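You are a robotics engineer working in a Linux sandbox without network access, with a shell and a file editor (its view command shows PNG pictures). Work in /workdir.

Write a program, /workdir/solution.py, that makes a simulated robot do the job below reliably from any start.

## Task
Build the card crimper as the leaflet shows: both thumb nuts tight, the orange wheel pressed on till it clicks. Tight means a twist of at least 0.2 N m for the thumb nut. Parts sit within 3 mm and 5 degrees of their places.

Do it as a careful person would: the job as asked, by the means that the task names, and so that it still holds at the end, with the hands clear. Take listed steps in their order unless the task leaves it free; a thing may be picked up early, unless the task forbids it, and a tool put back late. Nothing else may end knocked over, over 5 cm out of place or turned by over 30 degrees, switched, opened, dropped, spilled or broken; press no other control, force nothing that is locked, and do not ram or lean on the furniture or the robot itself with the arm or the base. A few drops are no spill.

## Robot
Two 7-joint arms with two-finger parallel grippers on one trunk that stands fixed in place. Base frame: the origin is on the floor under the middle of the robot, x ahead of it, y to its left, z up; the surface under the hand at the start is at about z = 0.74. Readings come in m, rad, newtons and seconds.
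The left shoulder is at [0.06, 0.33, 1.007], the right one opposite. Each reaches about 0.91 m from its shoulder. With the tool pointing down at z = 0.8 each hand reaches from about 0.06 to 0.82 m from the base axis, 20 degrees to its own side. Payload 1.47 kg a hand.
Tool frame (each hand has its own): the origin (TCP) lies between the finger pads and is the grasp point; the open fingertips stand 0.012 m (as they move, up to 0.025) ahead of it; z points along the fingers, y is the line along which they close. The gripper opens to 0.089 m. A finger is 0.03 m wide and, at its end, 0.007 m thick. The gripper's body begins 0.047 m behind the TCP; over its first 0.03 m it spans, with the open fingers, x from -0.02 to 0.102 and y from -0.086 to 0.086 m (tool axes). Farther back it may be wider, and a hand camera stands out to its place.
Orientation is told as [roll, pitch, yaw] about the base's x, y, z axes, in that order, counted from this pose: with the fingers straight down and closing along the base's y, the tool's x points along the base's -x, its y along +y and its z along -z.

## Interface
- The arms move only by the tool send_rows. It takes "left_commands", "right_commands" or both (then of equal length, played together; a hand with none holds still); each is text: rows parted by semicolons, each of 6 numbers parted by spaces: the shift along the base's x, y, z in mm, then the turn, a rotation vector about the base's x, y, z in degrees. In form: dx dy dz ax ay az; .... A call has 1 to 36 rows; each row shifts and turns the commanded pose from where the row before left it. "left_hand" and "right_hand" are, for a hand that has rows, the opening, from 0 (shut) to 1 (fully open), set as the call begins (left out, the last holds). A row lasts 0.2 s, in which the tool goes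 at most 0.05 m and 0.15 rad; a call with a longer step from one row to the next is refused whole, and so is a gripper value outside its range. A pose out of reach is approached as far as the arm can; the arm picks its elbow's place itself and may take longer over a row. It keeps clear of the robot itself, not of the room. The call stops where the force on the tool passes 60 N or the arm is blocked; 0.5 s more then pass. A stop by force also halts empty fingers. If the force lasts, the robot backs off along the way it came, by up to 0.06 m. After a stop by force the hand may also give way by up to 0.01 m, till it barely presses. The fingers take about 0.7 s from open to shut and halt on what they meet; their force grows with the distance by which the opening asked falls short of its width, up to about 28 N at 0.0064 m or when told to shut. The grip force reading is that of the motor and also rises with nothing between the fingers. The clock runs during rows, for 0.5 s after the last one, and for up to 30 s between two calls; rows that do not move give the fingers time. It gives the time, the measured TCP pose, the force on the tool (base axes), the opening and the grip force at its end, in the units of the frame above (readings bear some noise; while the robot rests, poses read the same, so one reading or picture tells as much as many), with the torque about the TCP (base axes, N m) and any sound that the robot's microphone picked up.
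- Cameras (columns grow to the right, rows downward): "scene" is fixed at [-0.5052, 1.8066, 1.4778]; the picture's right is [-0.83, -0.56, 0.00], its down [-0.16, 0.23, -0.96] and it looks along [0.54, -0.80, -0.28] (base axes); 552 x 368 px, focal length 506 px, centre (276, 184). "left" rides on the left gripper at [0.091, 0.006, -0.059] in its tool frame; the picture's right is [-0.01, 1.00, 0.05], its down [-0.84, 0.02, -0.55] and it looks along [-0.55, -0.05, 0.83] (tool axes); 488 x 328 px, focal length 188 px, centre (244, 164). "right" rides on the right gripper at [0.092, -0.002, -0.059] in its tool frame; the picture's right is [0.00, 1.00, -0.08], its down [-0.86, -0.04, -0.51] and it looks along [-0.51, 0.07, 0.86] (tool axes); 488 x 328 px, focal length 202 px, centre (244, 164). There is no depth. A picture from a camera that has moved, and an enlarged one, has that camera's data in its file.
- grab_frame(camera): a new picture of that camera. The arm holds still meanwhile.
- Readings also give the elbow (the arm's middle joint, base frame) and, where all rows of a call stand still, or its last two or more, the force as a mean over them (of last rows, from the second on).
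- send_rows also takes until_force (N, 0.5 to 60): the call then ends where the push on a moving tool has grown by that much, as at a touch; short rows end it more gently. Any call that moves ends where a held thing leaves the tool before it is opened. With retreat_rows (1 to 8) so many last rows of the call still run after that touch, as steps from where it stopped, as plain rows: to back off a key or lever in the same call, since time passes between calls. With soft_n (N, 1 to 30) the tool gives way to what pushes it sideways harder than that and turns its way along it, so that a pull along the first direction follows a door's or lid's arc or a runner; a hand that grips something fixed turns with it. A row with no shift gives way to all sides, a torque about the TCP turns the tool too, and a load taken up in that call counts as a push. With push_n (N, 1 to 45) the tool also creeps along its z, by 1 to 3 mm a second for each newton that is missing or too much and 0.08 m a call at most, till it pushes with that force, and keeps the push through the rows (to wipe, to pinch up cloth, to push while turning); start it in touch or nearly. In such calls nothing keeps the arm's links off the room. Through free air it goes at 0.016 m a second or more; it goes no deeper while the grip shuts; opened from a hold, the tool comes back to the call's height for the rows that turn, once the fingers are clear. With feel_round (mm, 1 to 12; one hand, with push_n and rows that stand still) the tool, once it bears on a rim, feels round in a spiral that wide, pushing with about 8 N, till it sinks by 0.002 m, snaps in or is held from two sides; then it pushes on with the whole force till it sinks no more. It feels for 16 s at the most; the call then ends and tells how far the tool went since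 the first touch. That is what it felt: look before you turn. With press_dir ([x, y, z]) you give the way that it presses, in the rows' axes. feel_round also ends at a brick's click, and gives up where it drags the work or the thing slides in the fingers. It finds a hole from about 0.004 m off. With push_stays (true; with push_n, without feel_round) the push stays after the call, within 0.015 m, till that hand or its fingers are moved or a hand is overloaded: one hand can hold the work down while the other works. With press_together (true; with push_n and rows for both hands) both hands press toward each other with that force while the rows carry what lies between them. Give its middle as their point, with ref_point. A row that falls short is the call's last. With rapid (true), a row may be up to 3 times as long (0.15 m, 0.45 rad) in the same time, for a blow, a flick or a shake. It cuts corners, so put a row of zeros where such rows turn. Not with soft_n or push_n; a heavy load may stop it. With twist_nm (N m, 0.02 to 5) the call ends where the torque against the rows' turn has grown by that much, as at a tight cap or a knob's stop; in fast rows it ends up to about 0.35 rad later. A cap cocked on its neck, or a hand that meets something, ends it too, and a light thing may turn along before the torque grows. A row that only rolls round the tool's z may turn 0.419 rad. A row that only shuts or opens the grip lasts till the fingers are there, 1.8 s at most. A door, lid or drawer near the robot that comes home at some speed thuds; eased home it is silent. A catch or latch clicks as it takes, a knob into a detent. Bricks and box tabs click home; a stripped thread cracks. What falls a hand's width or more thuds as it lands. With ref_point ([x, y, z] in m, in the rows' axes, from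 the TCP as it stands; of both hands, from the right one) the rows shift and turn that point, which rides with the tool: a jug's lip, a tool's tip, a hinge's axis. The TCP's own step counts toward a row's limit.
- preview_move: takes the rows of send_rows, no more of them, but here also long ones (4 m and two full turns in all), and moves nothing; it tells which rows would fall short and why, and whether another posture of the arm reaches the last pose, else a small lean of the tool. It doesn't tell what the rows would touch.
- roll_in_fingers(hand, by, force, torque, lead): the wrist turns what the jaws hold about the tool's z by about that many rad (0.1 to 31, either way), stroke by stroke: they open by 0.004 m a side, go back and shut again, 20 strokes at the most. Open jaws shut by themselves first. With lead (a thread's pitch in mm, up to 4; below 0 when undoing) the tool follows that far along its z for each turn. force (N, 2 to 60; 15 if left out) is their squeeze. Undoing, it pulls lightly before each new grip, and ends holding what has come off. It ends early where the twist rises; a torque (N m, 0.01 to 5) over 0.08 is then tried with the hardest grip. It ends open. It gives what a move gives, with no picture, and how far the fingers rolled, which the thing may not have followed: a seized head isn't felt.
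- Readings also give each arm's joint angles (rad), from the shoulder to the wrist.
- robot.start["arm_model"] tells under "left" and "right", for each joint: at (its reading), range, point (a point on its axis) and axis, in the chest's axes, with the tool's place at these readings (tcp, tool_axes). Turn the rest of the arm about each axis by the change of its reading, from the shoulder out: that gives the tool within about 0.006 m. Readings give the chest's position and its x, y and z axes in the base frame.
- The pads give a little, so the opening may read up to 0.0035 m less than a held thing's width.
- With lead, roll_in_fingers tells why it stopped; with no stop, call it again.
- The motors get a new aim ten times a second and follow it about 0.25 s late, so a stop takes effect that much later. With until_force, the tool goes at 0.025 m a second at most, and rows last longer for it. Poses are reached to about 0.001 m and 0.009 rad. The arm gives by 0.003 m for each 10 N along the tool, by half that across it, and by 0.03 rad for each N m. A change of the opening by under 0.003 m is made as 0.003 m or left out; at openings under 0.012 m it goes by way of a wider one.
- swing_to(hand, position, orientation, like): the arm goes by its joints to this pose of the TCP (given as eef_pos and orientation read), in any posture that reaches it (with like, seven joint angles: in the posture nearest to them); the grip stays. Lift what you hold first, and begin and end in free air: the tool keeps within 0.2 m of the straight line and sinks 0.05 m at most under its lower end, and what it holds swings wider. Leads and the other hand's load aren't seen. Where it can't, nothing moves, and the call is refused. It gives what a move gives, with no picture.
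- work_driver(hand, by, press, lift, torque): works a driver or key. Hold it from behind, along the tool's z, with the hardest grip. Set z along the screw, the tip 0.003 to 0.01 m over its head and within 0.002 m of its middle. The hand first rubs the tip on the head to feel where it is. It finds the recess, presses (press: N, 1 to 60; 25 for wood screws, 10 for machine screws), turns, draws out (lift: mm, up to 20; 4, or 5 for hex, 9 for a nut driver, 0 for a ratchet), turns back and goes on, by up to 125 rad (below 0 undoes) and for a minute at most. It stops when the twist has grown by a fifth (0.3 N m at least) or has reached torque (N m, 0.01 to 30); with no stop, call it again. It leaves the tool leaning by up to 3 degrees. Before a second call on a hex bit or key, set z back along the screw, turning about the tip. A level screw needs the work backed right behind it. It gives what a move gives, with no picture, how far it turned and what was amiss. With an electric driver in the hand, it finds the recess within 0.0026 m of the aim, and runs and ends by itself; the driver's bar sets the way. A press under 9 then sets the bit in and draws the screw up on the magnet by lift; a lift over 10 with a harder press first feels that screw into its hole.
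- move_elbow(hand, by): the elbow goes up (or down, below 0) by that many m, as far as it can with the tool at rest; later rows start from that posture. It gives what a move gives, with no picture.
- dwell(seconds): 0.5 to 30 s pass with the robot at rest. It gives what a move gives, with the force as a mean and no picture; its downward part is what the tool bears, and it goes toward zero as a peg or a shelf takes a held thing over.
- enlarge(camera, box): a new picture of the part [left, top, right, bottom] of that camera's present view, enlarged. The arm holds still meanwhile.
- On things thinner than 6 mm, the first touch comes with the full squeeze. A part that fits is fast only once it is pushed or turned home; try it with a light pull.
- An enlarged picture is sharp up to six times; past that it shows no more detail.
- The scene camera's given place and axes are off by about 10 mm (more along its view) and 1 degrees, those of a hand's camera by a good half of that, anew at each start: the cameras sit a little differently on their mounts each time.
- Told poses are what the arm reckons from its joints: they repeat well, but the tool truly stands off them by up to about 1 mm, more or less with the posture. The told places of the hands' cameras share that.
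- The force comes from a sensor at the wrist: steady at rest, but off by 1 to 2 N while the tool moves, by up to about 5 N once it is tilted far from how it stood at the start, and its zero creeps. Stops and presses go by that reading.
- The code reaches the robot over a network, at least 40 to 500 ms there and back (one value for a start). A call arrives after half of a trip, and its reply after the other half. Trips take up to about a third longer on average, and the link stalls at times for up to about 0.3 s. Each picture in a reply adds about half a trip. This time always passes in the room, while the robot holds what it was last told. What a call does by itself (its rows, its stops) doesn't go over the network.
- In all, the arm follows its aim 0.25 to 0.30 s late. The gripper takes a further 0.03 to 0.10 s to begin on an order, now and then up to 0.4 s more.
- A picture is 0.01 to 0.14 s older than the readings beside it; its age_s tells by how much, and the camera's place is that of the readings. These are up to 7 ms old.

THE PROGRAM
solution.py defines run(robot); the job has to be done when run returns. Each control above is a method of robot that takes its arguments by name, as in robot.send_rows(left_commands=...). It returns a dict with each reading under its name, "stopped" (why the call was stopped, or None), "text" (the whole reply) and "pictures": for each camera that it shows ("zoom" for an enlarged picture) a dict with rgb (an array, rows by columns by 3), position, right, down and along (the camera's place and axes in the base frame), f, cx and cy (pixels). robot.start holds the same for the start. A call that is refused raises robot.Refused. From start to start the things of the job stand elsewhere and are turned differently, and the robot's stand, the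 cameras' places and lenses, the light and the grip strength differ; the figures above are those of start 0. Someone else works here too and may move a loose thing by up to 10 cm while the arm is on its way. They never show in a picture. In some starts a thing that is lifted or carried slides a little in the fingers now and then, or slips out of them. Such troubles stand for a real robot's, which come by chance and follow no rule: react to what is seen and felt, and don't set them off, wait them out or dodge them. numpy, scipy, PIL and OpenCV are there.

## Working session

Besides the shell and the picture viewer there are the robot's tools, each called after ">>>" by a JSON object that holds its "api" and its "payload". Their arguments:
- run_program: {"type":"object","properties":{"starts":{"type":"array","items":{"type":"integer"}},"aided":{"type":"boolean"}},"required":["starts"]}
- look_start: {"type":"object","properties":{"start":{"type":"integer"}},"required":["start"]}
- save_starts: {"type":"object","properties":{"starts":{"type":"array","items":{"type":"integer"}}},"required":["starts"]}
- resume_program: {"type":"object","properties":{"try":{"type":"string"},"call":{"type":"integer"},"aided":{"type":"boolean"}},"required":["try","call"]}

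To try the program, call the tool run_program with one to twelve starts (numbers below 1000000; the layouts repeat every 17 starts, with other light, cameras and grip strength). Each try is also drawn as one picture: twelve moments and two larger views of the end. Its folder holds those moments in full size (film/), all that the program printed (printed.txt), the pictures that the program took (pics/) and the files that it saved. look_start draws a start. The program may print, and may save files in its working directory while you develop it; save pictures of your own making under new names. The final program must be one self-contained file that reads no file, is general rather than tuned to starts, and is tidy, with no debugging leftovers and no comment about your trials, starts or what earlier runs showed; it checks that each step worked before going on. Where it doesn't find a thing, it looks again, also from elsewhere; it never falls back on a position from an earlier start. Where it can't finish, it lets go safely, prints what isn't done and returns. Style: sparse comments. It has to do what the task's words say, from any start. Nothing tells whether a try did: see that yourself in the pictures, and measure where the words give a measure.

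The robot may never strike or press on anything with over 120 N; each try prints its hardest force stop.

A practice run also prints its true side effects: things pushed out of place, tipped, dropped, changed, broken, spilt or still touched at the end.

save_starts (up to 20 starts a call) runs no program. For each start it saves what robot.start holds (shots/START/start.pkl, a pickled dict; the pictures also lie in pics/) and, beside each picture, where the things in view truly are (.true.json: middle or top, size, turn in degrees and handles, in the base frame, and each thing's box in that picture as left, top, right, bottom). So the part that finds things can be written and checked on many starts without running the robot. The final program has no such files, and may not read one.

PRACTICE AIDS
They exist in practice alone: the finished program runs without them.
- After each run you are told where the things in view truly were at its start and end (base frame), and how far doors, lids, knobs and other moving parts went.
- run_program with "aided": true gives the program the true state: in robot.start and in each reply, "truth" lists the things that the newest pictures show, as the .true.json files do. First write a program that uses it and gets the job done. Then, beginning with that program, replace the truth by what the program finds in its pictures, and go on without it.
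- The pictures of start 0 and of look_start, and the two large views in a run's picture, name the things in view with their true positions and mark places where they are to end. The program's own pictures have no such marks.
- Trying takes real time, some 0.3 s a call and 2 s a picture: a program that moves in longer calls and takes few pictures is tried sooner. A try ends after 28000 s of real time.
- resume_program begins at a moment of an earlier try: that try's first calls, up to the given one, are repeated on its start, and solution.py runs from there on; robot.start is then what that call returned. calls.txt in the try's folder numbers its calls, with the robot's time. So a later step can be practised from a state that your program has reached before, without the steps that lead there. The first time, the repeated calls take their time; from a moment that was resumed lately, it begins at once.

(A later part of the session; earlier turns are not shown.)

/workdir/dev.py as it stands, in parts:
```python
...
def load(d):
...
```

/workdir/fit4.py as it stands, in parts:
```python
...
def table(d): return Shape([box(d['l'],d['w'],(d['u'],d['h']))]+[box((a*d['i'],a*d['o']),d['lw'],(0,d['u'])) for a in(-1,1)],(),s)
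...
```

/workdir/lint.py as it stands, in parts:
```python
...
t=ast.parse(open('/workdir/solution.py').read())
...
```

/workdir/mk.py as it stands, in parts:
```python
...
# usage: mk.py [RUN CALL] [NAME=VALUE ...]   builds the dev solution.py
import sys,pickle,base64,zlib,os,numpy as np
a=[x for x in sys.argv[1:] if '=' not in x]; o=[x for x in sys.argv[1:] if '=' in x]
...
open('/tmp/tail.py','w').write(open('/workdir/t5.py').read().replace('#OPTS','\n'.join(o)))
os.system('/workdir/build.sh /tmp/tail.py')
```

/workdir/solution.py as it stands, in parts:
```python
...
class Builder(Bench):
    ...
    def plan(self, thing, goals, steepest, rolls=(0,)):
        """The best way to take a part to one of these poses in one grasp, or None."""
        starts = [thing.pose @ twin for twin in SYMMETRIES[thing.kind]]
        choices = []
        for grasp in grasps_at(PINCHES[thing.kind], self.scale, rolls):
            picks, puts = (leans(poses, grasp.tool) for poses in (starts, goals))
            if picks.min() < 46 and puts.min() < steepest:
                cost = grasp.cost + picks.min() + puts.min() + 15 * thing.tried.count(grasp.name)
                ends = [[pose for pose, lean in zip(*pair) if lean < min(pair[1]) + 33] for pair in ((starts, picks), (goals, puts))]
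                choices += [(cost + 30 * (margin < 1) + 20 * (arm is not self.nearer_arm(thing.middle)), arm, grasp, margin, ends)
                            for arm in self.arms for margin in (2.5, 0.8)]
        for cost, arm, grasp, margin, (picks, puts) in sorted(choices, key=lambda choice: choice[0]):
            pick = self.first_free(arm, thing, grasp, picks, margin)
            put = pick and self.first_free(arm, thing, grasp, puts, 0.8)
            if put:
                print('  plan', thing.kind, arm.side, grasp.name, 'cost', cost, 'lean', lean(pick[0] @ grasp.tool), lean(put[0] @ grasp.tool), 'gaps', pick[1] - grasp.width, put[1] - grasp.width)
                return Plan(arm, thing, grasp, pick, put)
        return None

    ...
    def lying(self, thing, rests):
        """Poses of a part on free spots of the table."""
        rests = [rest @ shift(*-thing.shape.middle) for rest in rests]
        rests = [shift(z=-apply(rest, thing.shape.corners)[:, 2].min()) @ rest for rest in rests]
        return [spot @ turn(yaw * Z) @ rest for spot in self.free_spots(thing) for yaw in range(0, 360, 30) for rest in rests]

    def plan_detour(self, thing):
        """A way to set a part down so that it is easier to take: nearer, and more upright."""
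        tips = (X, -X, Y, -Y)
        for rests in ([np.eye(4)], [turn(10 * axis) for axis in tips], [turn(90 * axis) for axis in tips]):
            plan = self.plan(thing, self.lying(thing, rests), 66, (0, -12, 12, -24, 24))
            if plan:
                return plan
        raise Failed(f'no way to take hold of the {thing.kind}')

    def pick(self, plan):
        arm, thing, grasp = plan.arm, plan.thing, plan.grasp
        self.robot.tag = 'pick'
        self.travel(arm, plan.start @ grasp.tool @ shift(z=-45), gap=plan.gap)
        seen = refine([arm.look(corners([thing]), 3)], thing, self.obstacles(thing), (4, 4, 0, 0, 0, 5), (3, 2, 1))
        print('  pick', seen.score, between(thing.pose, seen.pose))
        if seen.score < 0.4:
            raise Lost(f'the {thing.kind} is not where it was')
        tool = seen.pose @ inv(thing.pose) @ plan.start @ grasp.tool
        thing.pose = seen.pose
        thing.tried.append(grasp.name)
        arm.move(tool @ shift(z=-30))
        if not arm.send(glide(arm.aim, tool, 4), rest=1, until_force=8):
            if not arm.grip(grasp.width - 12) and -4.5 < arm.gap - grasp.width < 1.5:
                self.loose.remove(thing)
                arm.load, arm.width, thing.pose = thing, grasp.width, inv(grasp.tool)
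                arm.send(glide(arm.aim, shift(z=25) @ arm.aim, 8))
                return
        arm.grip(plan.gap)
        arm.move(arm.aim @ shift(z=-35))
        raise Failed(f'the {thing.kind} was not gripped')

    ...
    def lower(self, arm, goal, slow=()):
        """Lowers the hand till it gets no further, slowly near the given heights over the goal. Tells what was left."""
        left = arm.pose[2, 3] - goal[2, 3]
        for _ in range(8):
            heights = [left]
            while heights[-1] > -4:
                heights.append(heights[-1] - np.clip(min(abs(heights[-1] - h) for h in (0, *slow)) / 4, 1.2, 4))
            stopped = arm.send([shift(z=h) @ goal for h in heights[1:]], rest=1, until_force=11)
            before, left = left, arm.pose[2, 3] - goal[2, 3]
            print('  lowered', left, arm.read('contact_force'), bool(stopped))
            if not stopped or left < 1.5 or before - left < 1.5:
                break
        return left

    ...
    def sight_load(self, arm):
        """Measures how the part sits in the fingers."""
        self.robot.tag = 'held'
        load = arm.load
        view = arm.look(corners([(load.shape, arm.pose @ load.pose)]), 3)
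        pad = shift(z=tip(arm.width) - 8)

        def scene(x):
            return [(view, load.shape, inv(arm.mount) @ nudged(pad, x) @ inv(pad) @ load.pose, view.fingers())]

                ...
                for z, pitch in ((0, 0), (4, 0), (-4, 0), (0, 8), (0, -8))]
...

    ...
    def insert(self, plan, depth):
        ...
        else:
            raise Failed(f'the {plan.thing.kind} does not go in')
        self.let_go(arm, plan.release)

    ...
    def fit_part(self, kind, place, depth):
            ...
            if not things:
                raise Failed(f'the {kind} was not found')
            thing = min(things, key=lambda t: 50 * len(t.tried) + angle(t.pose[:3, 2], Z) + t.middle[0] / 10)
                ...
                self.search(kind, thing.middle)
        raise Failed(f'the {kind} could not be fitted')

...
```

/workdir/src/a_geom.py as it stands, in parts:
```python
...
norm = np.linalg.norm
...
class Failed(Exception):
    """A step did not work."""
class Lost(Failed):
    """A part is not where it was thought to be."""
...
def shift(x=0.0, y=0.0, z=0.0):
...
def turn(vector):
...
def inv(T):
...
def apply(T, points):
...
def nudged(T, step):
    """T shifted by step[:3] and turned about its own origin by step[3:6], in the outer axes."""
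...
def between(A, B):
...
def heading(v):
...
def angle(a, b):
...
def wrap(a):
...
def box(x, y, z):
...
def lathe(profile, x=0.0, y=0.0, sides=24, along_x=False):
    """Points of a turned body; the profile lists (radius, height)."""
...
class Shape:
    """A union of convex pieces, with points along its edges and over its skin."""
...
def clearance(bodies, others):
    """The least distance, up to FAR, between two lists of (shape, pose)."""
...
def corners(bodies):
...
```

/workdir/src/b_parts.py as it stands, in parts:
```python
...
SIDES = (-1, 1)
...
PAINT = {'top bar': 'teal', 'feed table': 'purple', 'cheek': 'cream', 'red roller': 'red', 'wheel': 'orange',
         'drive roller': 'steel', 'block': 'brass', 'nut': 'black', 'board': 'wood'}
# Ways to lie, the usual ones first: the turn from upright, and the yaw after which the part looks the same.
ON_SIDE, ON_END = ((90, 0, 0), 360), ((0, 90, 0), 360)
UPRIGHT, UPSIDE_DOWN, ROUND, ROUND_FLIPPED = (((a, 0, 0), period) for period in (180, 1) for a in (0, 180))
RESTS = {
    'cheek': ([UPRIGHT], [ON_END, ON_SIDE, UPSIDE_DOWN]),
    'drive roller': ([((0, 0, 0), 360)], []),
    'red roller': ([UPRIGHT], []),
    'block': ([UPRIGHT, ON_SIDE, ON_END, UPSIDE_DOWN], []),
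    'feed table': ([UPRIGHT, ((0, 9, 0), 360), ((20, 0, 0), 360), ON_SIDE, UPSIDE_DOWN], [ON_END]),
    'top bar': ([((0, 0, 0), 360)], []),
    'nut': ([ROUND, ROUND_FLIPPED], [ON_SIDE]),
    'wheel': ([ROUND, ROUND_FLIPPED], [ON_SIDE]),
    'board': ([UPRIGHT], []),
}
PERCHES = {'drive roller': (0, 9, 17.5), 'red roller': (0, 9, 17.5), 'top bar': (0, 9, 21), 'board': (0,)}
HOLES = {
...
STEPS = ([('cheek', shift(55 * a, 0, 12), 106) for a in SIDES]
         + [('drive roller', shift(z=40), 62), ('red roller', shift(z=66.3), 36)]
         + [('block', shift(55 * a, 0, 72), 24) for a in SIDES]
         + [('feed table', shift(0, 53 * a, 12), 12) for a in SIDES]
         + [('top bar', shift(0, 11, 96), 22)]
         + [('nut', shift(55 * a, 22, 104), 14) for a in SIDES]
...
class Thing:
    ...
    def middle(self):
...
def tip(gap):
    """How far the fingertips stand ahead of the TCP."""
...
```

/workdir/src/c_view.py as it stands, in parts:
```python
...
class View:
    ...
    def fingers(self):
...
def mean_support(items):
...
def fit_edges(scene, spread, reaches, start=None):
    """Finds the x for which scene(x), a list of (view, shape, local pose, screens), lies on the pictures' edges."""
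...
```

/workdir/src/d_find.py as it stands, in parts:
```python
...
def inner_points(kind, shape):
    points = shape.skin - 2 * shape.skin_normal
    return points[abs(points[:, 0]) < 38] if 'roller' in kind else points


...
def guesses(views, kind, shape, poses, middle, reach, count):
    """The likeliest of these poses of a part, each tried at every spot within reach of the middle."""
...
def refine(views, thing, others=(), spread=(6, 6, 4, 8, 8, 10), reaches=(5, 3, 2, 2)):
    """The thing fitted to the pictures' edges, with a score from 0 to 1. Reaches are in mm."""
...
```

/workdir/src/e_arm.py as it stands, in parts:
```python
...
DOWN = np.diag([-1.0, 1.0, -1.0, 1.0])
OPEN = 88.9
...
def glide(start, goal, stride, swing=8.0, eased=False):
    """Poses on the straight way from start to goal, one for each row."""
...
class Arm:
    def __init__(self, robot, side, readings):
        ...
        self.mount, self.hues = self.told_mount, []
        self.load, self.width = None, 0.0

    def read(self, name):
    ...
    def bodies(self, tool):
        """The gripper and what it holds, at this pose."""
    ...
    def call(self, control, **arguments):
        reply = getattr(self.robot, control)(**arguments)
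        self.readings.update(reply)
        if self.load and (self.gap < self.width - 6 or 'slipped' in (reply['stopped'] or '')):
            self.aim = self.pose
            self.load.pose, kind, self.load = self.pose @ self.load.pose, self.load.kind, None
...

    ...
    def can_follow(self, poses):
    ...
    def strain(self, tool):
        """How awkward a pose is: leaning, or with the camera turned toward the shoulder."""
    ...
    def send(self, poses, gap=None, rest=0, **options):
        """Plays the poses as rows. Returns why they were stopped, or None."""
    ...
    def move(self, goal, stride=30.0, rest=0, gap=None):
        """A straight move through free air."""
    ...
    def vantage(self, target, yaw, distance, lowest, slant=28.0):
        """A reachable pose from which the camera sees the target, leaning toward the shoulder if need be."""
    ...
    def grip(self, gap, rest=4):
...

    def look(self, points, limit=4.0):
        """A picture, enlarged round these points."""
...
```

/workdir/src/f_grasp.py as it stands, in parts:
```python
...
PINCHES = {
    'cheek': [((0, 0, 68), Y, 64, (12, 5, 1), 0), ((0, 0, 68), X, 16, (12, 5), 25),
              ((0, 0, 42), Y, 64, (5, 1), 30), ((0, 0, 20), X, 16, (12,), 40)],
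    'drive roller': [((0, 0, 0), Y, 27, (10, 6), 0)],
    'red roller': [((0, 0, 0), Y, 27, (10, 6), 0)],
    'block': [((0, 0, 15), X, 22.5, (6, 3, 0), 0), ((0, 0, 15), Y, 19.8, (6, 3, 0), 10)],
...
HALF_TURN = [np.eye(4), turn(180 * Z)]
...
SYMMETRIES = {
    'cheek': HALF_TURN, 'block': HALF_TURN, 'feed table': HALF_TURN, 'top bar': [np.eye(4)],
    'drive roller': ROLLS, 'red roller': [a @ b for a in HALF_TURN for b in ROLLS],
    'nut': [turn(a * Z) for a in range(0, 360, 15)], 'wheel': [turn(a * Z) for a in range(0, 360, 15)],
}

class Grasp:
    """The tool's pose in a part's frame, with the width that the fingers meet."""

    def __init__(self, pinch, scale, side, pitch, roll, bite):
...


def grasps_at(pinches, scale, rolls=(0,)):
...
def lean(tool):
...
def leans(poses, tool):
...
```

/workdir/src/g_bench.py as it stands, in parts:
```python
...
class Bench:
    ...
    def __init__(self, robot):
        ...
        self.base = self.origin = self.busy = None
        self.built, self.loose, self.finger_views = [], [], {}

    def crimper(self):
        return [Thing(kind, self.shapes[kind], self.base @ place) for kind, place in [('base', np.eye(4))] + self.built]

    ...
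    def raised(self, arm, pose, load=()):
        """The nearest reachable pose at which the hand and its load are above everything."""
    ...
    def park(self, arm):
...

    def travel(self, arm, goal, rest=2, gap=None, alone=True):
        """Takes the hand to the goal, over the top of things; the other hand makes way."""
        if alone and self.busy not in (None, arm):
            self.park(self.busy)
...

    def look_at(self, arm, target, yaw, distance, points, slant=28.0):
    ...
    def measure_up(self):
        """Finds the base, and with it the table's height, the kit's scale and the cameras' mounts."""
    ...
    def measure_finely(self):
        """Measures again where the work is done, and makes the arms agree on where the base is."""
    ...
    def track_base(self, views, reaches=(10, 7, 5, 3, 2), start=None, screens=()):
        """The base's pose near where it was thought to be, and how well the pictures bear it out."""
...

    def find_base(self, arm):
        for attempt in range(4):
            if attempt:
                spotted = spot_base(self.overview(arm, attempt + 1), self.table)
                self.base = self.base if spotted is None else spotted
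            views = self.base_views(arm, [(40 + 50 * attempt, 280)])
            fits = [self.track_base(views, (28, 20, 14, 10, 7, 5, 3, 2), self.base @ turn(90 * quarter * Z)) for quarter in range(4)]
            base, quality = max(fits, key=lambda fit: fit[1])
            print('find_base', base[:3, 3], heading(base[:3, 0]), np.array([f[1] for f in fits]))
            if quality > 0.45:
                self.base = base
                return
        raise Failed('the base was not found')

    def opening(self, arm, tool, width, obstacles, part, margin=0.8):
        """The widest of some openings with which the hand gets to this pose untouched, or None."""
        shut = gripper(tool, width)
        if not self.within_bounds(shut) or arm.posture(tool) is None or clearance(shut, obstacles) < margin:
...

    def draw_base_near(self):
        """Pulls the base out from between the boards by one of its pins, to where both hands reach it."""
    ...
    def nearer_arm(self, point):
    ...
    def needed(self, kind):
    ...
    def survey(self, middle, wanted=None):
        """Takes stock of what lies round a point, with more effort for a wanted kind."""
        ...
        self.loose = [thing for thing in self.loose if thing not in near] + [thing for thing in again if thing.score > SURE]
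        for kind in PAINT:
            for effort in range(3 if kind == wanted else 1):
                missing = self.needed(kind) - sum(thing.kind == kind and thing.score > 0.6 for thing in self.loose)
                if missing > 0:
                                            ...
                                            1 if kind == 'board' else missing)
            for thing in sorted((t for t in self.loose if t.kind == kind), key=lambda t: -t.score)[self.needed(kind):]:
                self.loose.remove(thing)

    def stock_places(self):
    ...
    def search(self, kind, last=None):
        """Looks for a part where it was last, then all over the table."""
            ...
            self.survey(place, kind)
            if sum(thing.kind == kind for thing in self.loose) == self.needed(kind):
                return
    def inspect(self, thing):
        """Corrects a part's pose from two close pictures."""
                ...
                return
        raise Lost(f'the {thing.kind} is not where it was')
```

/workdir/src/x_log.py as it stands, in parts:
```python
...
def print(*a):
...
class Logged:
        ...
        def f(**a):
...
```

>>> {"api": "resume_program", "payload": {"try": "020_start13", "call": 386}}

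```text
start 13: the program ran to its end; ended at 999 s after 28 calls; force stops 0; side effects: the hand isn't clear of crimp bridge; picture: runs/021_start13/film.png
truly, at the start (base frame, m): crimper base middle [0.603, -0.043, 0.808], turned -84.0 degrees; slotted cheek middle [0.734, 0.33, 0.8], turned -90.0 degrees; bearing block middle [0.758, -0.149, 0.768], turned 154.0 degrees; feed table middle [0.743, 0.17, 0.777], turned -147.0 degrees; slotted cheek middle [0.724, 0.234, 0.8], turned 172.0 degrees; bearing block middle [0.553, -0.368, 0.758], turned 29.0 degrees; feed table middle [0.643, 0.35, 0.777], turned 89.0 degrees; long drive roller middle [0.775, -0.255, 0.776], turned 11.0 degrees; red roller middle [0.705, -0.261, 0.776], turned -169.0 degrees; top bar middle [0.578, 0.264, 0.772], turned 95.0 degrees; thumb nut middle [0.564, -0.225, 0.764], turned 145.0 degrees; thumb nut middle [0.632, -0.249, 0.764], turned -133.0 degrees; hand wheel middle [0.699, -0.373, 0.768], turned 38.0 degrees; peg board middle [0.66, 0.265, 0.757], turned -89.0 degrees; roller board middle [0.685, -0.265, 0.762], turned -79.0 degrees
truly, at the end (base frame, m): crimper base middle [0.412, -0.031, 0.808], turned -72.0 degrees; slotted cheek middle [0.43, -0.087, 0.803], turned 107.0 degrees; bearing block middle [0.43, -0.087, 0.834], turned 107.0 degrees; feed table middle [0.465, -0.013, 0.78], turned 108.0 degrees; slotted cheek middle [0.394, 0.025, 0.803], turned 108.0 degrees; bearing block middle [0.394, 0.025, 0.834], turned 108.0 degrees; feed table middle [0.358, -0.049, 0.78], turned -72.0 degrees; long drive roller middle [0.415, -0.039, 0.788], turned -162.0 degrees; red roller middle [0.412, -0.031, 0.816], turned 18.0 degrees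; top bar middle [0.423, -0.028, 0.852], turned -72.0 degrees; thumb nut middle [0.416, 0.032, 0.865], turned -84.0 degrees; thumb nut middle [0.631, -0.249, 0.764], turned -133.0 degrees; hand wheel middle [0.699, -0.373, 0.768], turned 38.0 degrees; peg board middle [0.66, 0.265, 0.757], turned -89.0 degrees; roller board middle [0.684, -0.265, 0.762], turned -79.0 degrees
```

```bash
cd /workdir && cut -c1-600 $(ls -dt runs/*/ | head -1)log.txt
```

```text
   spot nut 0 0.81 [ 564 -226  765] T0 h8.8;
  plan nut right ((0, 0, 11.5), 27.5, 0, 0, 6) cost 0.0 lean 0.0 0.0 gaps 20.0 20.0
  pick 0.77 [-0.3  0.1  0.   0.  -0.  -0.1]
  held 0.72 [-0.11  0.    0.51  0.13 -0.49 -0.04]
  base 0.75 [0.19 0.29 0.   0.   0.   0.18]
   [21] [413.3  32.4 893.5] [   0.2    0.4 -131. ] F[-0.2 -0.3  1. ] M[ 0.02 -0.03 -0.02] gap 29.5 | stopped in row 18 (right hand): TOUCH
  lowered 5.74 [-0.2 -0.3  1. ] True
   [22] [413.3  32.4 893.4] [   0.2    0.4 -131.5] F[-0.3 -0.2  1.2] M[ 0.01 -0.03  0.01] gap 29.5 | stopped in row 6 (right hand): TOUCH
  lowered 5.64 [-0.3 -0.2  1.2] True
   [23] [414.6  32.1 892.8] [   0.2    0.6 -132.7] F[-0.5 -0.3  0.6] M[ 0.04 -0.07 -0.02] gap 44.8 | fingers rolled: 6.301 | strokes: 4
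nut 0.77 [ 0.59 -0.07  4.87 -0.06  0.17 12.37] tool [ 0.51 -0.09  5.04  0.07 -0.13 -1.43] [ 0.61  0.2   0.19  2.02 -0.05  0.91  0.01] 874.9
   [25] [413.9  32.2 891.2] [   0.9    1.  -135.3] F[-0.6 -0.3  0.5] M[ 0.05 -0.08 -0.02] gap 44.8 | fingers rolled: 12.601 | strokes: 6
nut 0.8 [ 0.24  0.15  2.91 -0.1   0.04 11.18] tool [-0.19  0.01  3.44 -0.15 -0.95 -4.02] [ 0.49  0.2   0.32  2.03 -0.1   0.9   0.1 ] 925.6
   [27] [414.8  32.4 887.3] [   0.8    1.2 -174.5] F[-0.7  0.   0.6] M[ 0.   -0.09 -0.02] gap 44.8 | fingers rolled: 16.965 | strokes: 8 | stopped: the twist at the wrist rose to the torque asked for
nut 0.57 [ 0.27 -0.37 -1.88  0.06  0.46  2.82] tool [  0.71   0.21  -0.46  -0.28  -0.97 -43.27] [ 0.52  0.22  0.3   2.03 -0.11  0.9   0.78] 997.9
Traceback (most recent call last):
  File "solution.py", line 1453, in run
    b.next_step(); print('  cpu',time.process_time()-t0)
    ~~~~~~~~~~~^^
  File "solution.py", line 1473, in next_step
    raise Failed('stop')
<run_path>.Failed: stop
```

```bash
cd /workdir && export OMP_NUM_THREADS=1
python3 - <<'E'
exec(open('/workdir/dev.py').read())
D=pickle.load(open('runs/021_start13/log.pkl','rb'))
print({k:v for k,v in D['log'][26]['reply'].items() if not k.startswith(('left','right','chest','text'))})
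class R: start=D['start']
a=Arm(R,'right',dict(D['start']))
for p in (16,22,28,36):
  for x,y in ((385,-60),(385,120),(465,-60),(465,120)):
    g=Grasp(PINCHES['wheel'][0],1,1,p,0,3); g2=Grasp(PINCHES['wheel'][0],1,1,-p,0,3); o=[]
    for gg in (g,g2):
        ok=[]
        for yaw in range(-180,180,5):
            B=shift(x,y,745)@turn(yaw*Z); t=min([B@STEPS[-1][1]@s@gg.tool for s in SYMMETRIES['wheel']],key=lean)
            if a.can_follow([shift(*B[:3,0]*40+130*Z)@t,shift(*B[:3,0]*40)@t,shift(*B[:3,0]*-20)@t]): ok.append(yaw)
        o.append(('camup' if t[2,0]>0 else 'camlow',[y for y in ok if y-5 not in ok or y+5 not in ok]))
    print(p,x,y,o)
E
```

```text
{'stopped': 'the twist at the wrist rose to the torque asked for', 't': 997.9, 'fingers rolled': 16.965, 'strokes': 8, 'pictures': {}}
16 385 -60 [('camlow', [-180, -175, -105, -30, 105, 175]), ('camup', [-75, -30, 105, 155])]
16 385 120 [('camlow', [-180, -140, -115, -35, 145, 175]), ('camup', [-180, -170, -80, -35, 145, 175])]
16 465 -60 [('camlow', [-180, -175, -120, -45, 115, 175]), ('camup', [-95, -45, 110, 160])]
16 465 120 [('camlow', [-180, -145, -120, -50, 145, 175]), ('camup', [-180, -170, -95, -50, 145, 175])]
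22 385 -60 [('camlow', [-180, -175, -105, -25, 105, 175]), ('camup', [-85, -25, 105, 165])]
22 385 120 [('camlow', [-180, -135, -115, -35, 140, 175]), ('camup', [-180, -165, -90, -35, 140, 175])]
22 465 -60 [('camlow', [-180, -175, -120, -40, 110, 175]), ('camup', [-100, -40, 110, 165])]
22 465 120 [('camlow', [-180, -145, -120, -45, 140, 175]), ('camup', [-180, -165, -100, -45, 140, 175])]
28 385 -60 [('camlow', [-180, -175, -105, -20, 100, 175]), ('camup', [-95, -20, 100, 175])]
28 385 120 [('camlow', [-180, -135, -115, -30, 140, 175]), ('camup', [-180, -155, -95, -30, 140, 175])]
28 465 -60 [('camlow', [-180, -175, -120, -40, 105, 175]), ('camup', [-110, -40, 105, 175])]
28 465 120 [('camlow', [-180, -140, -120, -45, 140, 175]), ('camup', [-180, -155, -105, -45, 140, 175])]
36 385 -60 [('camlow', [-180, -175, -105, -15, 95, 175]), ('camup', [-180, -175, -105, -15, 95, 175])]
36 385 120 [('camlow', [-180, -135, -115, -30, 135, 175]), ('camup', [-180, -145, -105, -30, 135, 175])]
36 465 -60 [('camlow', [-180, -170, -125, -35, 105, 175]), ('camup', [-180, -170, -125, -35, 105, 175])]
36 465 120 [('camlow', [-180, -140, -125, -40, 140, 175]), ('camup', [-180, -150, -115, -40, 140, 175])]
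```

```bash
cd /workdir && cat > src/h_build.py <<'E'
# ---------------------------------------------------------------- fetching and fitting

class Plan:
    """Where a hand takes a part and where it lets go of it, with the openings of the fingers there."""

    def __init__(self, arm, thing, grasp, pick, put):
        self.arm, self.thing, self.grasp = arm, thing, grasp
        (self.start, self.gap), (self.end, self.release) = pick, put


class Builder(Bench):
    def first_free(self, arm, thing, hold, width, poses, margin=0.8):
        """The handiest of a part's poses at which there is room for this hold on it, and the opening there."""
        obstacles = self.obstacles(thing)
        for pose in sorted(poses, key=lambda pose: arm.strain(pose @ hold)):
            gap = self.opening(arm, pose @ hold, width, obstacles, (thing.shape, pose), margin)
            if gap:
                return pose, gap
        return None

    def plan(self, thing, goals, steepest, rolls=(0,)):
        """The best way to take a part to one of these poses in one grasp, or None."""
        starts = [thing.pose @ twin for twin in SYMMETRIES[thing.kind]]
        nearer, choices = self.nearer_arm(thing.middle), []
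        for grasp in grasps_at(PINCHES[thing.kind], self.scale, rolls):
            picks, puts = (leans(poses, grasp.tool) for poses in (starts, goals))
            if picks.min() < 46 and puts.min() < steepest:
                cost = grasp.cost + picks.min() + 1.1 * puts.min() + 15 * self.misses.count((thing.kind, grasp.name))
                ends = [list(itertools.compress(starts, picks < 46)), list(itertools.compress(goals, puts < steepest))]
                choices += [(cost + 30 * (margin < 1) + 20 * (arm is not nearer), arm, grasp, margin, ends)
                            for arm in self.arms for margin in (2.5, 0.8)]
        for cost, arm, grasp, margin, (picks, puts) in sorted(choices, key=lambda choice: choice[0]):
            pick = self.first_free(arm, thing, grasp.tool, grasp.width, picks, margin)
            put = pick and self.first_free(arm, thing, grasp.tool, grasp.width, puts)
            if put:
                print('  plan', thing.kind, arm.side, grasp.name, 'cost', cost, 'lean', lean(pick[0] @ grasp.tool), lean(put[0] @ grasp.tool), 'gaps', pick[1] - grasp.width, put[1] - grasp.width)
                return Plan(arm, thing, grasp, pick, put)
        return None

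    def lying(self, thing, rests):
        """Poses of a part on free spots of the table."""
        room = Shape([lathe([(thing.shape.radius + 10, z) for z in (1, 8)])], step=5.0)
        spots = [shift(x, self.origin[1] + y, self.table) for x in (400, 460, 600) for y in (0, -220, 220, -310, 310)]
        spots = [spot for spot in spots if clearance([(room, spot)], self.obstacles(thing)) > 5]
        rests = [rest @ shift(*-thing.shape.middle) for rest in rests]
        rests = [shift(z=-apply(rest, thing.shape.corners)[:, 2].min()) @ rest for rest in rests]
        return [spot @ turn(yaw * Z) @ rest for spot in spots for yaw in range(0, 360, 30) for rest in rests]

    def plan_detour(self, thing):
        """A way to set a part down so that it is easier to take: nearer, and more upright."""
        for rests in TIPPED:
            plan = self.plan(thing, self.lying(thing, rests), 66, (0, -10, 10, -22, 22))
            if plan:
                return plan
        raise Failed(f'no way to take hold of the {thing.kind}')

    def pick(self, plan):
        arm, thing, grasp = plan.arm, plan.thing, plan.grasp
        self.robot.tag = 'pick'
        self.travel(arm, plan.start @ grasp.tool @ shift(z=-45), gap=plan.gap)
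        seen = refine([arm.look(corners([thing]), 3)], thing, self.obstacles(thing), (4, 4, 0, 0, 0, 5), (3, 2, 1))
        print('  pick', seen.score, between(thing.pose, seen.pose))
        if seen.score < 0.4:
            raise Lost(f'the {thing.kind} is not where it was')
        tool = seen.pose @ inv(thing.pose) @ plan.start @ grasp.tool
        thing.pose = seen.pose
        arm.move(tool @ shift(z=-30))
        arm.send(glide(arm.aim, tool, 4, eased=True), rest=1, until_force=11)
        if norm(between(arm.pose, tool)) < 3 and not arm.grip(grasp.width - 12) and abs(arm.gap - grasp.width) < 3.5:
            self.loose.remove(thing)
            arm.load, arm.width, thing.pose = thing, grasp.width, inv(grasp.tool)
            arm.send(glide(arm.aim, shift(z=25) @ arm.aim, 8))
            return
        print('  miss', between(arm.pose, tool), arm.gap, grasp.width)
        arm.grip(plan.gap)
        arm.move(arm.aim @ shift(z=-35))
        raise Failed(f'the {thing.kind} was not gripped')

    def let_go(self, arm, gap):
        arm.relax()
        thing, arm.load = arm.load, None
        thing.pose = arm.pose @ thing.pose
        self.loose.append(thing)
        arm.grip(gap)
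        arm.move(arm.aim @ shift(z=-40), 12, rest=2)

    def lower(self, arm, goal, slow=()):
        """Lowers the hand till it gets no further, slowly near the given heights over the goal. Tells what was left."""
        left = arm.pose[2, 3] - goal[2, 3]
        for _ in range(8):
            heights = [left]
            while heights[-1] > -4:
                heights.append(heights[-1] - np.clip(min(abs(heights[-1] - h) for h in (0, *slow)) / 4, 1.2, 4))
            stopped = arm.send([shift(z=h) @ goal for h in heights[1:]], rest=1, until_force=11)
            before, left = left, arm.pose[2, 3] - goal[2, 3]
            print('  lowered', left, bool(stopped))
            if not stopped or left < 1.5 or before - left < 1.5:
                break
        return left

    def set_down(self, arm, end, gap):
        self.travel(arm, shift(z=22) @ end @ inv(arm.load.pose), rest=3)
        self.sight_load(arm)
        self.lower(arm, shift(z=self.table - corners(arm.bodies(arm.aim))[:, 2].min()) @ arm.aim)
        self.let_go(arm, gap)

    def put_aside(self, arm):
        poses = self.lying(arm.load, sum(TIPPED, []))
        put = self.first_free(arm, arm.load, inv(arm.load.pose), arm.width, poses)
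        if put is None:
            raise Failed(f'no room to put down the {arm.load.kind}')
        self.set_down(arm, *put)

    def sight_load(self, arm):
        """Measures how the part sits in the fingers."""
        self.robot.tag = 'held'
        load = arm.load
        view = arm.look(corners([(load.shape, arm.pose @ shift(z=z) @ load.pose) for z in (-3, 8)]), 3)
        pad = shift(z=tip(arm.width) - 8)

        def scene(x):
            return [(view, load.shape, inv(arm.mount) @ nudged(pad, x) @ inv(pad) @ load.pose, view.fingers())]

        fits = [fit_edges(scene, (4, 0.7, 5, 1.5, 8, 1.5), (14, 10, 7, 5, 3, 2, 2), np.r_[-sunk * arm.pose[2, :3], 0, pitch, 0])
                for sunk in (0, 4, 8, 13, -4) for pitch in (0, 9, -9)]
        x = max(fits, key=lambda x: mean_support(scene(x)) - 0.004 * norm(x))
        print('  held', mean_support(scene(x)), x)
        load.pose = nudged(pad, x) @ inv(pad) @ load.pose
        return mean_support(scene(x)) > 0.4

    def sight_base(self, arm, hidden_by=()):
        """Corrects the base's pose from one picture; if it is not there, looks for it. Tells whether it was there."""
        self.robot.tag = 'hover'
        view = arm.look(corners(self.crimper()))
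        base, quality = self.track_base([view], screens=[(shape, inv(view.pose) @ pose, 1.0) for shape, pose in hidden_by])
        print('  base', quality, between(self.base, base)[[0, 1, 5]])
        if quality > 0.42:
            self.base = base
        else:
            self.find_base(self.other(arm) if arm.load else arm)
        return quality > 0.42

    def line_up(self, arm, place, height):
        """Holds the part this far short of its place, going by the pictures. Tells the tool's pose for the place."""
        for _ in range(5):
            self.travel(arm, self.base @ place @ shift(z=height) @ inv(arm.load.pose), rest=3)
            if not self.sight_load(arm):
                break
            if self.sight_base(arm, arm.bodies(arm.pose)[-1:]):
                if norm(between(arm.aim, self.base @ place @ shift(z=height) @ inv(arm.load.pose))) < 4:
                    return self.base @ place @ inv(arm.load.pose)
        raise Failed(f'the {arm.load.kind} could not be lined up')

    def insert(self, plan, place, depth):
        arm = plan.arm
        for _ in range(3):
            goal = self.line_up(arm, place, depth + 14)
            arm.move(shift(z=depth + 5) @ goal, 5, rest=1)
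            left = self.lower(arm, goal, (depth, min(depth, 16 * self.scale)))
            if left < 2.5:
                return self.let_go(arm, plan.release)
            arm.move(shift(z=depth + 14 - left) @ arm.aim, 10)
        raise Failed(f'the {plan.thing.kind} does not go in')

    def locate(self, arm, thing, place, depth):
        """Finds a part at or over its place in a picture. Tells by how much it is off: sideways, along, and in tilt."""
        for yaw in (None, 40, 130):
            goal = self.base @ place
            if yaw:
                self.travel(arm, arm.vantage(goal[:3, 3], yaw * arm.sign, 200, self.table + 175), gap=OPEN)
            if not self.sight_base(arm, [(thing.shape, goal)]):
                continue
            goal = self.base @ place
            poses = [goal @ shift(z=z) @ turn(spin * Z) for z in np.arange(0, min(depth, 30) + 4, 4)
                     for spin in ((0, 8, 16, 24) if thing.kind in ('nut', 'wheel') else (0,))]
            self.robot.tag = 'check'
            view = arm.look(corners((thing.shape, pose) for pose in poses), 3)
            fits = [refine([view], Thing(thing.kind, thing.shape, pose), self.crimper(), (1.5, 1.5, 2, 3, 3, 3), (3, 2, 1)) for pose in poses]
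            seen = max(fits, key=lambda fit: fit.score - 0.003 * norm(fit.pose[:3, 3] - goal[:3, 3]))
            off = inv(goal) @ seen.pose
            x, y, z = apply(off, thing.shape.middle) - thing.shape.middle
            axis = X if 'roller' in thing.kind else Z
            print('  located', seen.score, np.array([x, y, z]), angle(off[:3, :3] @ axis, axis))
            if seen.score > 0.42:
                thing.pose, thing.score = seen.pose, seen.score
                return np.hypot(x, y), z, angle(off[:3, :3] @ axis, axis)
        raise Lost(f'the {thing.kind} is not at its place')

    def seated(self, arm, thing, place, depth):
        sideways, along, tilt = self.locate(arm, thing, place, depth)
        return sideways < 2.5 and along < 2.5 and tilt < 4.5

    def bring(self, thing, place, depth):
        """One go at taking a part to its place. Tells whether it is there."""
        self.inspect(thing)
        sideways = thing.kind == 'wheel'
        plan = self.plan(thing, [self.base @ place @ twin for twin in SYMMETRIES[thing.kind]], 66 if sideways else 30)
        direct, plan = plan is not None, plan or self.plan_detour(thing)
        self.misses.append((thing.kind, plan.grasp.name))
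        self.pick(plan)
        if not direct:
            self.set_down(plan.arm, plan.end, plan.release)
            return False
        thing.pose = thing.pose @ inv(plan.end) @ self.base @ place
        try:
            (self.press_on if sideways else self.insert)(plan, place, depth)
        except Lost as trouble:
            print('LOST', trouble, thing.middle)
            if norm((thing.middle - self.base[:3, 3])[:2]) > 110:
                raise
            plan.arm.move(plan.arm.aim @ shift(z=-40), rest=2)
            self.loose.append(thing)
        return self.seated(plan.arm, thing, place, depth)

    def fit_part(self, kind, place, depth):
        last, self.misses = None, []
        for attempt in range(10):
            if last is not None or not self.stock(kind):
                self.search(kind, last)
            if not self.stock(kind):
                raise Failed(f'the {kind} was not found')
            things = sorted(self.stock(kind), key=lambda thing: angle(thing.pose[:3, 2], Z) + thing.middle[0] / 10)
            thing, last = things[attempt // 3 % len(things)], None
            print('STEP', kind, attempt, 'call', self.robot.n)
            try:
                if self.bring(thing, place, depth):
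                    self.loose.remove(thing)
                    return thing
            except Failed as trouble:
                print('TROUBLE', repr(trouble))
                if isinstance(trouble, Lost):
                    last, self.loose = thing.middle, [other for other in self.loose if other is not thing]
                self.free_hands()
        raise Failed(f'the {kind} could not be fitted')

    def free_hands(self):
        for arm in self.arms:
            if arm.load:
                try:
                    self.put_aside(arm)
                except Lost:
                    arm.grip(OPEN)

    def tighten(self, nut, place):
        """Screws a nut that sits on its rod down onto the top bar."""
        arm, tight = self.busy, False
        grasp = Grasp(PINCHES['nut'][0], self.scale, 1, 0, 0, 5)
        for _ in range(8):
            _, height, _ = self.locate(arm, nut, place, 8)
            if tight and height < 1.6:
                return
            poses = [self.base @ place @ shift(z=max(height, 0)) @ twin for twin in SYMMETRIES['nut']]
            tool = min((pose @ grasp.tool for pose in poses), key=arm.strain)
            self.travel(arm, tool @ shift(z=-30), gap=grasp.width + 14)
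            arm.send(glide(arm.aim, tool, 4, eased=True), rest=2, until_force=11)
            if tight:
                arm.roll(-6, -THREAD, 2 * TWIST)
            tight = arm.roll(31, THREAD, TWIST)
            arm.move(arm.aim @ shift(z=-40), 12, rest=2)
        raise Failed('a nut did not get tight')

    def turn_crimper(self, yaw):
        """Turns the crimper round on the spot by its top bar."""
        for _ in range(7):
            rest = wrap(yaw - heading(self.base[:3, 0]))
            print('  turn', rest)
            if abs(rest) < 7:
                return
            stroke = rest / np.ceil(abs(rest) / 70)
            bar = next(thing for thing in self.crimper() if thing.kind == 'top bar')
            bases = [self.base @ turn(a * Z) for a in np.linspace(0, stroke, int(abs(stroke) / 3) + 2)]
            for arm, side in itertools.product((self.busy, self.other(self.busy)), SIDES):
                grasp = Grasp(PINCHES['top bar'][0], self.scale, side, 0, 0, 10)
                way = [base @ inv(self.base) @ bar.pose @ grasp.tool for base in bases]
                if arm.can_follow([self.raised(arm, way[0])] + way):
                    break
            self.travel(arm, way[0] @ shift(z=-25), gap=grasp.width + 20)
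            if not arm.send(glide(arm.aim, way[0], 4, eased=True), rest=1, until_force=11):
                arm.grip(grasp.width - 12)
                arm.send(way[1:], rest=2)
                self.base = self.base @ turn(between(way[0], arm.pose)[5] * Z)
                arm.grip(grasp.width + 20)
            arm.move(arm.aim @ shift(z=-50), rest=2)
            self.sight_base(arm)
        raise Failed('the crimper could not be turned')

    def back_up(self, arm):
        """Sets a hand's fingertips against the far cheek, at the height of the drive roller."""
        touch = self.base @ shift(-63 * self.scale, 0, 38 * self.scale) @ turn(-20 * Y) @ DOWN @ shift(15.5, 0, -tip(34))
        self.travel(arm, shift(*-22 * self.base[:3, 0]) @ touch, gap=34)
        arm.send(glide(arm.aim, shift(*-1.5 * self.base[:3, 0]) @ touch, 3, eased=True), rest=1, until_force=11)

    def withdraw(self, arm, way):
        arm.move(shift(*way * self.base[:3, 0]) @ arm.aim, 10)

    def push_along(self, arm, goal, forces):
        """Pushes along the rollers to the goal and beyond it, harder each time. Tells whether it clicked."""
        inward = -self.base[:3, 0]
        for force in forces:
            beyond = shift(*(3 + 0.5 * force) * inward) @ goal
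            arm.send(glide(arm.aim, beyond, 1.4), rest=1, until_force=force)
            print('  push', force, between(goal, arm.pose)[:3] @ self.base[:3, :3], arm.heard)
            if 'click' in arm.heard:
                return True
        return False

    def press_on(self, plan, place, depth):
        """Slides the wheel onto the stub and presses it, while the other hand backs the crimper."""
        arm, other = plan.arm, self.other(plan.arm)
        self.line_up(arm, place, depth + 14)
        self.together = True
        try:
            self.back_up(other)
            for _ in range(3):
                goal = self.line_up(arm, place, depth + 8)
                arm.move(shift(*(depth + 4) * self.base[:3, 0]) @ goal, 5, rest=1)
                arm.heard = ''
                self.clicked = self.push_along(arm, goal, [11])
                if self.clicked or between(goal, arm.pose)[:3] @ self.base[:3, 0] < depth - 7:
                    self.clicked = self.clicked or self.push_along(arm, goal, [24, 37, 50])
                    return self.let_go(arm, plan.release)
                self.withdraw(arm, 14)
            raise Failed('the wheel does not go on')
        finally:
            self.withdraw(other, -25)
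            self.park(other)
            self.together, self.busy = False, arm

    def prepare(self):
        self.measure_up()
        self.draw_base_near()
        self.measure_finely()
        for place in self.stock_places():
            self.survey(place)

    def next_step(self):
        kind, place, depth = STEPS[len(self.built)]
        place, depth = shift(*place[:3, 3] * (self.scale - 1)) @ place, depth * self.scale
        if kind == 'nut':
            self.tighten(self.fit_part(kind, shift(z=5.5) @ place, depth - 5.5), place)
        elif kind == 'wheel':
            self.turn_crimper(-80)
            self.fit_part(kind, place, depth)
        else:
            self.fit_part(kind, place, depth)
        self.built.append((kind, place))


E
python3 - <<'E'
s=open('/workdir/src/f_grasp.py').read()
s=s.replace('''

class Grasp:''','''TIPPED = [[np.eye(4)]] + [[turn(tilt * axis) for axis in (X, -X, Y, -Y)] for tilt in (12, 90)]
THREAD, TWIST = 1.0, 0.3


class Grasp:''')
open('/workdir/src/f_grasp.py','w').write(s)
s=open('/workdir/src/e_arm.py').read()
s=s.replace("self.load, self.width = None, 0.0","self.load, self.width, self.heard = None, 0.0, ''")
s=s.replace("        self.readings.update(reply)\n","        self.readings.update(reply)\n        self.heard += ''.join(line for line in reply['text'].splitlines() if 'sound' in line or 'click' in line)\n")
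s=s.replace('''    def look(self''','''    def relax(self):
        """Takes the load off a hand that presses on something."""
        force = self.read('contact_force')
        if norm(force) > 7:
            self.send([shift(*force * 0.15) @ self.aim])

    def roll(self, radians, lead, torque):
        """Rolls a nut in the fingers. Tells whether the torque was reached."""
        reply = self.call('roll_in_fingers', hand=self.side, by=radians, lead=lead, torque=torque)
        self.aim = self.pose
        return 'rose to the torque' in (reply['stopped'] or '')

    def look(self''')
open('/workdir/src/e_arm.py','w').write(s)
s=open('/workdir/src/g_bench.py').read()
s=s.replace("self.built, self.loose, self.finger_views = [], [], {}","self.built, self.loose, self.misses, self.finger_views = [], [], [], {}\n        self.together = self.clicked = False")
s=s.replace("rest=2, gap=None, alone=True)","rest=2, gap=None)").replace("if alone and self.busy not in (None, arm):","if not self.together and self.busy not in (None, arm):")
s=s.replace('''    def crimper(self):''','''    def other(self, arm):
        return self.left if arm is self.right else self.right

    def stock(self, kind):
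        return [thing for thing in self.loose if thing.kind == kind]

    def crimper(self):''')
s=s.replace("sum(thing.kind == kind and thing.score > 0.6 for thing in self.loose)","sum(thing.score > 0.6 for thing in self.stock(kind))")
s=s.replace("sorted((t for t in self.loose if t.kind == kind), key=lambda t: -t.score)","sorted(self.stock(kind), key=lambda thing: -thing.score)")
s=s.replace("if sum(thing.kind == kind for thing in self.loose) == self.needed(kind):","if len(self.stock(kind)) == self.needed(kind):")
a=s.index("    def find_base"); b=s.index("    def opening")
s=s[:a]+'''    def find_base(self, arm):
        """Finds the base again after it has moved."""
        whole = Shape([apply(inv(self.base) @ pose, piece.points) for shape, pose in self.crimper() for piece in shape.pieces], step=8.0)
        for attempt in range(4):
            bounds = self.base[:3, 3] + box(130 + 40 * attempt, 130 + 40 * attempt, (0, 60))
            views = [self.look_at(arm, self.base[:3, 3] + 30 * Z, 40 + 40 * attempt, 300 + 50 * attempt, bounds)]
            poses = [shift(z=self.table) @ turn(yaw * Z) for yaw in range(0, 360, 6)]
            poses = guesses(views, 'base', whole, poses, self.base[:3, 3], 60 + 50 * attempt, 12)
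            fits = [self.track_base(views, (20, 14, 10, 7, 5, 3, 2), pose @ twin) for pose in [self.base] + poses for twin in HALF_TURN]
            base, quality = max(fits, key=lambda fit: fit[1])
            print('find_base', base[:3, 3], heading(base[:3, 0]), np.array([f[1] for f in fits[:8]]), quality)
            if quality > 0.48:
                self.base = base
                return
        raise Failed('the base was not found')

'''+s[b:]
s=s.replace("        for kind in PAINT:\n","        for kind in RESTS:\n")
open('/workdir/src/g_bench.py','w').write(s)
s=open('/workdir/src/d_find.py').read()
s=s.replace("    return points[abs(points[:, 0]) < 38]","    if kind == 'base':\n        return np.mgrid[-68:69:136, -64:65:16, 10:11].reshape(3, -1).T\n    return points[abs(points[:, 0]) < 38]")
open('/workdir/src/d_find.py','w').write(s)
s=open('/workdir/src/b_parts.py').read()
s=s.replace("'board': 'wood'}","'board': 'wood', 'base': 'teal'}")
a=s.index("RESTS = {"); b=s.index("PERCHES")
s=s[:a]+'''RESTS = {
    'top bar': ([((0, 0, 0), 360)], []),
    'feed table': ([UPRIGHT, ((0, 9, 0), 360), ((20, 0, 0), 360), ON_SIDE, UPSIDE_DOWN], [ON_END]),
    'cheek': ([UPRIGHT], [ON_END, ON_SIDE, UPSIDE_DOWN]),
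    'red roller': ([UPRIGHT], []),
    'wheel': ([ROUND, ROUND_FLIPPED], [ON_SIDE]),
    'drive roller': ([((0, 0, 0), 360)], []),
    'block': ([UPRIGHT, ON_SIDE, ON_END, UPSIDE_DOWN], []),
    'nut': ([ROUND, ROUND_FLIPPED], [ON_SIDE]),
    'board': ([UPRIGHT], []),
}
'''+s[b:]
open('/workdir/src/b_parts.py','w').write(s)
E
sed -i "s/^import sys,pickle/import sys,pickle/; s#os.system('/workdir/build.sh /tmp/tail.py')#os.system('/workdir/build.sh /tmp/tail.py | grep -v -e decompress -e b64decode')#" mk.py; ./mk.py 020_start13 386 VERBOSE=False
```

```text
(no output)
```

>>> {"api": "resume_program", "payload": {"try": "020_start13", "call": 386}}

```text
start 13: the program ran to its end; ended at 1539 s after 239 calls; force stops 0; side effects: crimp knob is still touched; picture: runs/022_start13/film.png
truly, at the start (base frame, m): crimper base middle [0.603, -0.043, 0.808], turned -84.0 degrees; slotted cheek middle [0.734, 0.33, 0.8], turned -90.0 degrees; bearing block middle [0.758, -0.149, 0.768], turned 154.0 degrees; feed table middle [0.743, 0.17, 0.777], turned -147.0 degrees; slotted cheek middle [0.724, 0.234, 0.8], turned 172.0 degrees; bearing block middle [0.553, -0.368, 0.758], turned 29.0 degrees; feed table middle [0.643, 0.35, 0.777], turned 89.0 degrees; long drive roller middle [0.775, -0.255, 0.776], turned 11.0 degrees; red roller middle [0.705, -0.261, 0.776], turned -169.0 degrees; top bar middle [0.578, 0.264, 0.772], turned 95.0 degrees; thumb nut middle [0.564, -0.225, 0.764], turned 145.0 degrees; thumb nut middle [0.632, -0.249, 0.764], turned -133.0 degrees; hand wheel middle [0.699, -0.373, 0.768], turned 38.0 degrees; peg board middle [0.66, 0.265, 0.757], turned -89.0 degrees; roller board middle [0.685, -0.265, 0.762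], turned -79.0 degrees
truly, at the end (base frame, m): crimper base middle [0.419, -0.026, 0.808], turned -84.0 degrees; slotted cheek middle [0.425, -0.084, 0.803], turned 95.0 degrees; bearing block middle [0.425, -0.084, 0.834], turned 95.0 degrees; feed table middle [0.475, -0.02, 0.78], turned 95.0 degrees; slotted cheek middle [0.413, 0.033, 0.803], turned 96.0 degrees; bearing block middle [0.413, 0.033, 0.834], turned 96.0 degrees; feed table middle [0.362, -0.031, 0.78], turned -85.0 degrees; long drive roller middle [0.42, -0.034, 0.788], turned -174.0 degrees; red roller middle [0.419, -0.025, 0.816], turned 6.0 degrees; top bar middle [0.431, -0.025, 0.852], turned -84.0 degrees; thumb nut middle [0.436, 0.035, 0.865], turned -99.0 degrees; thumb nut middle [0.448, -0.082, 0.865], turned -29.0 degrees; hand wheel middle [0.431, -0.139, 0.789], turned 6.0 degrees; roller board middle [0.684, -0.265, 0.762], turned -79.0 degrees; green tea towel middle [0.651, -0.527, 0.766], its own corners [[0.54, -0.574, 0.757], [0.614, -0.487, 0.746], [0.725, -0.5, 0.746], [0.714, -0.658, 0.747]], 31% lying open
```

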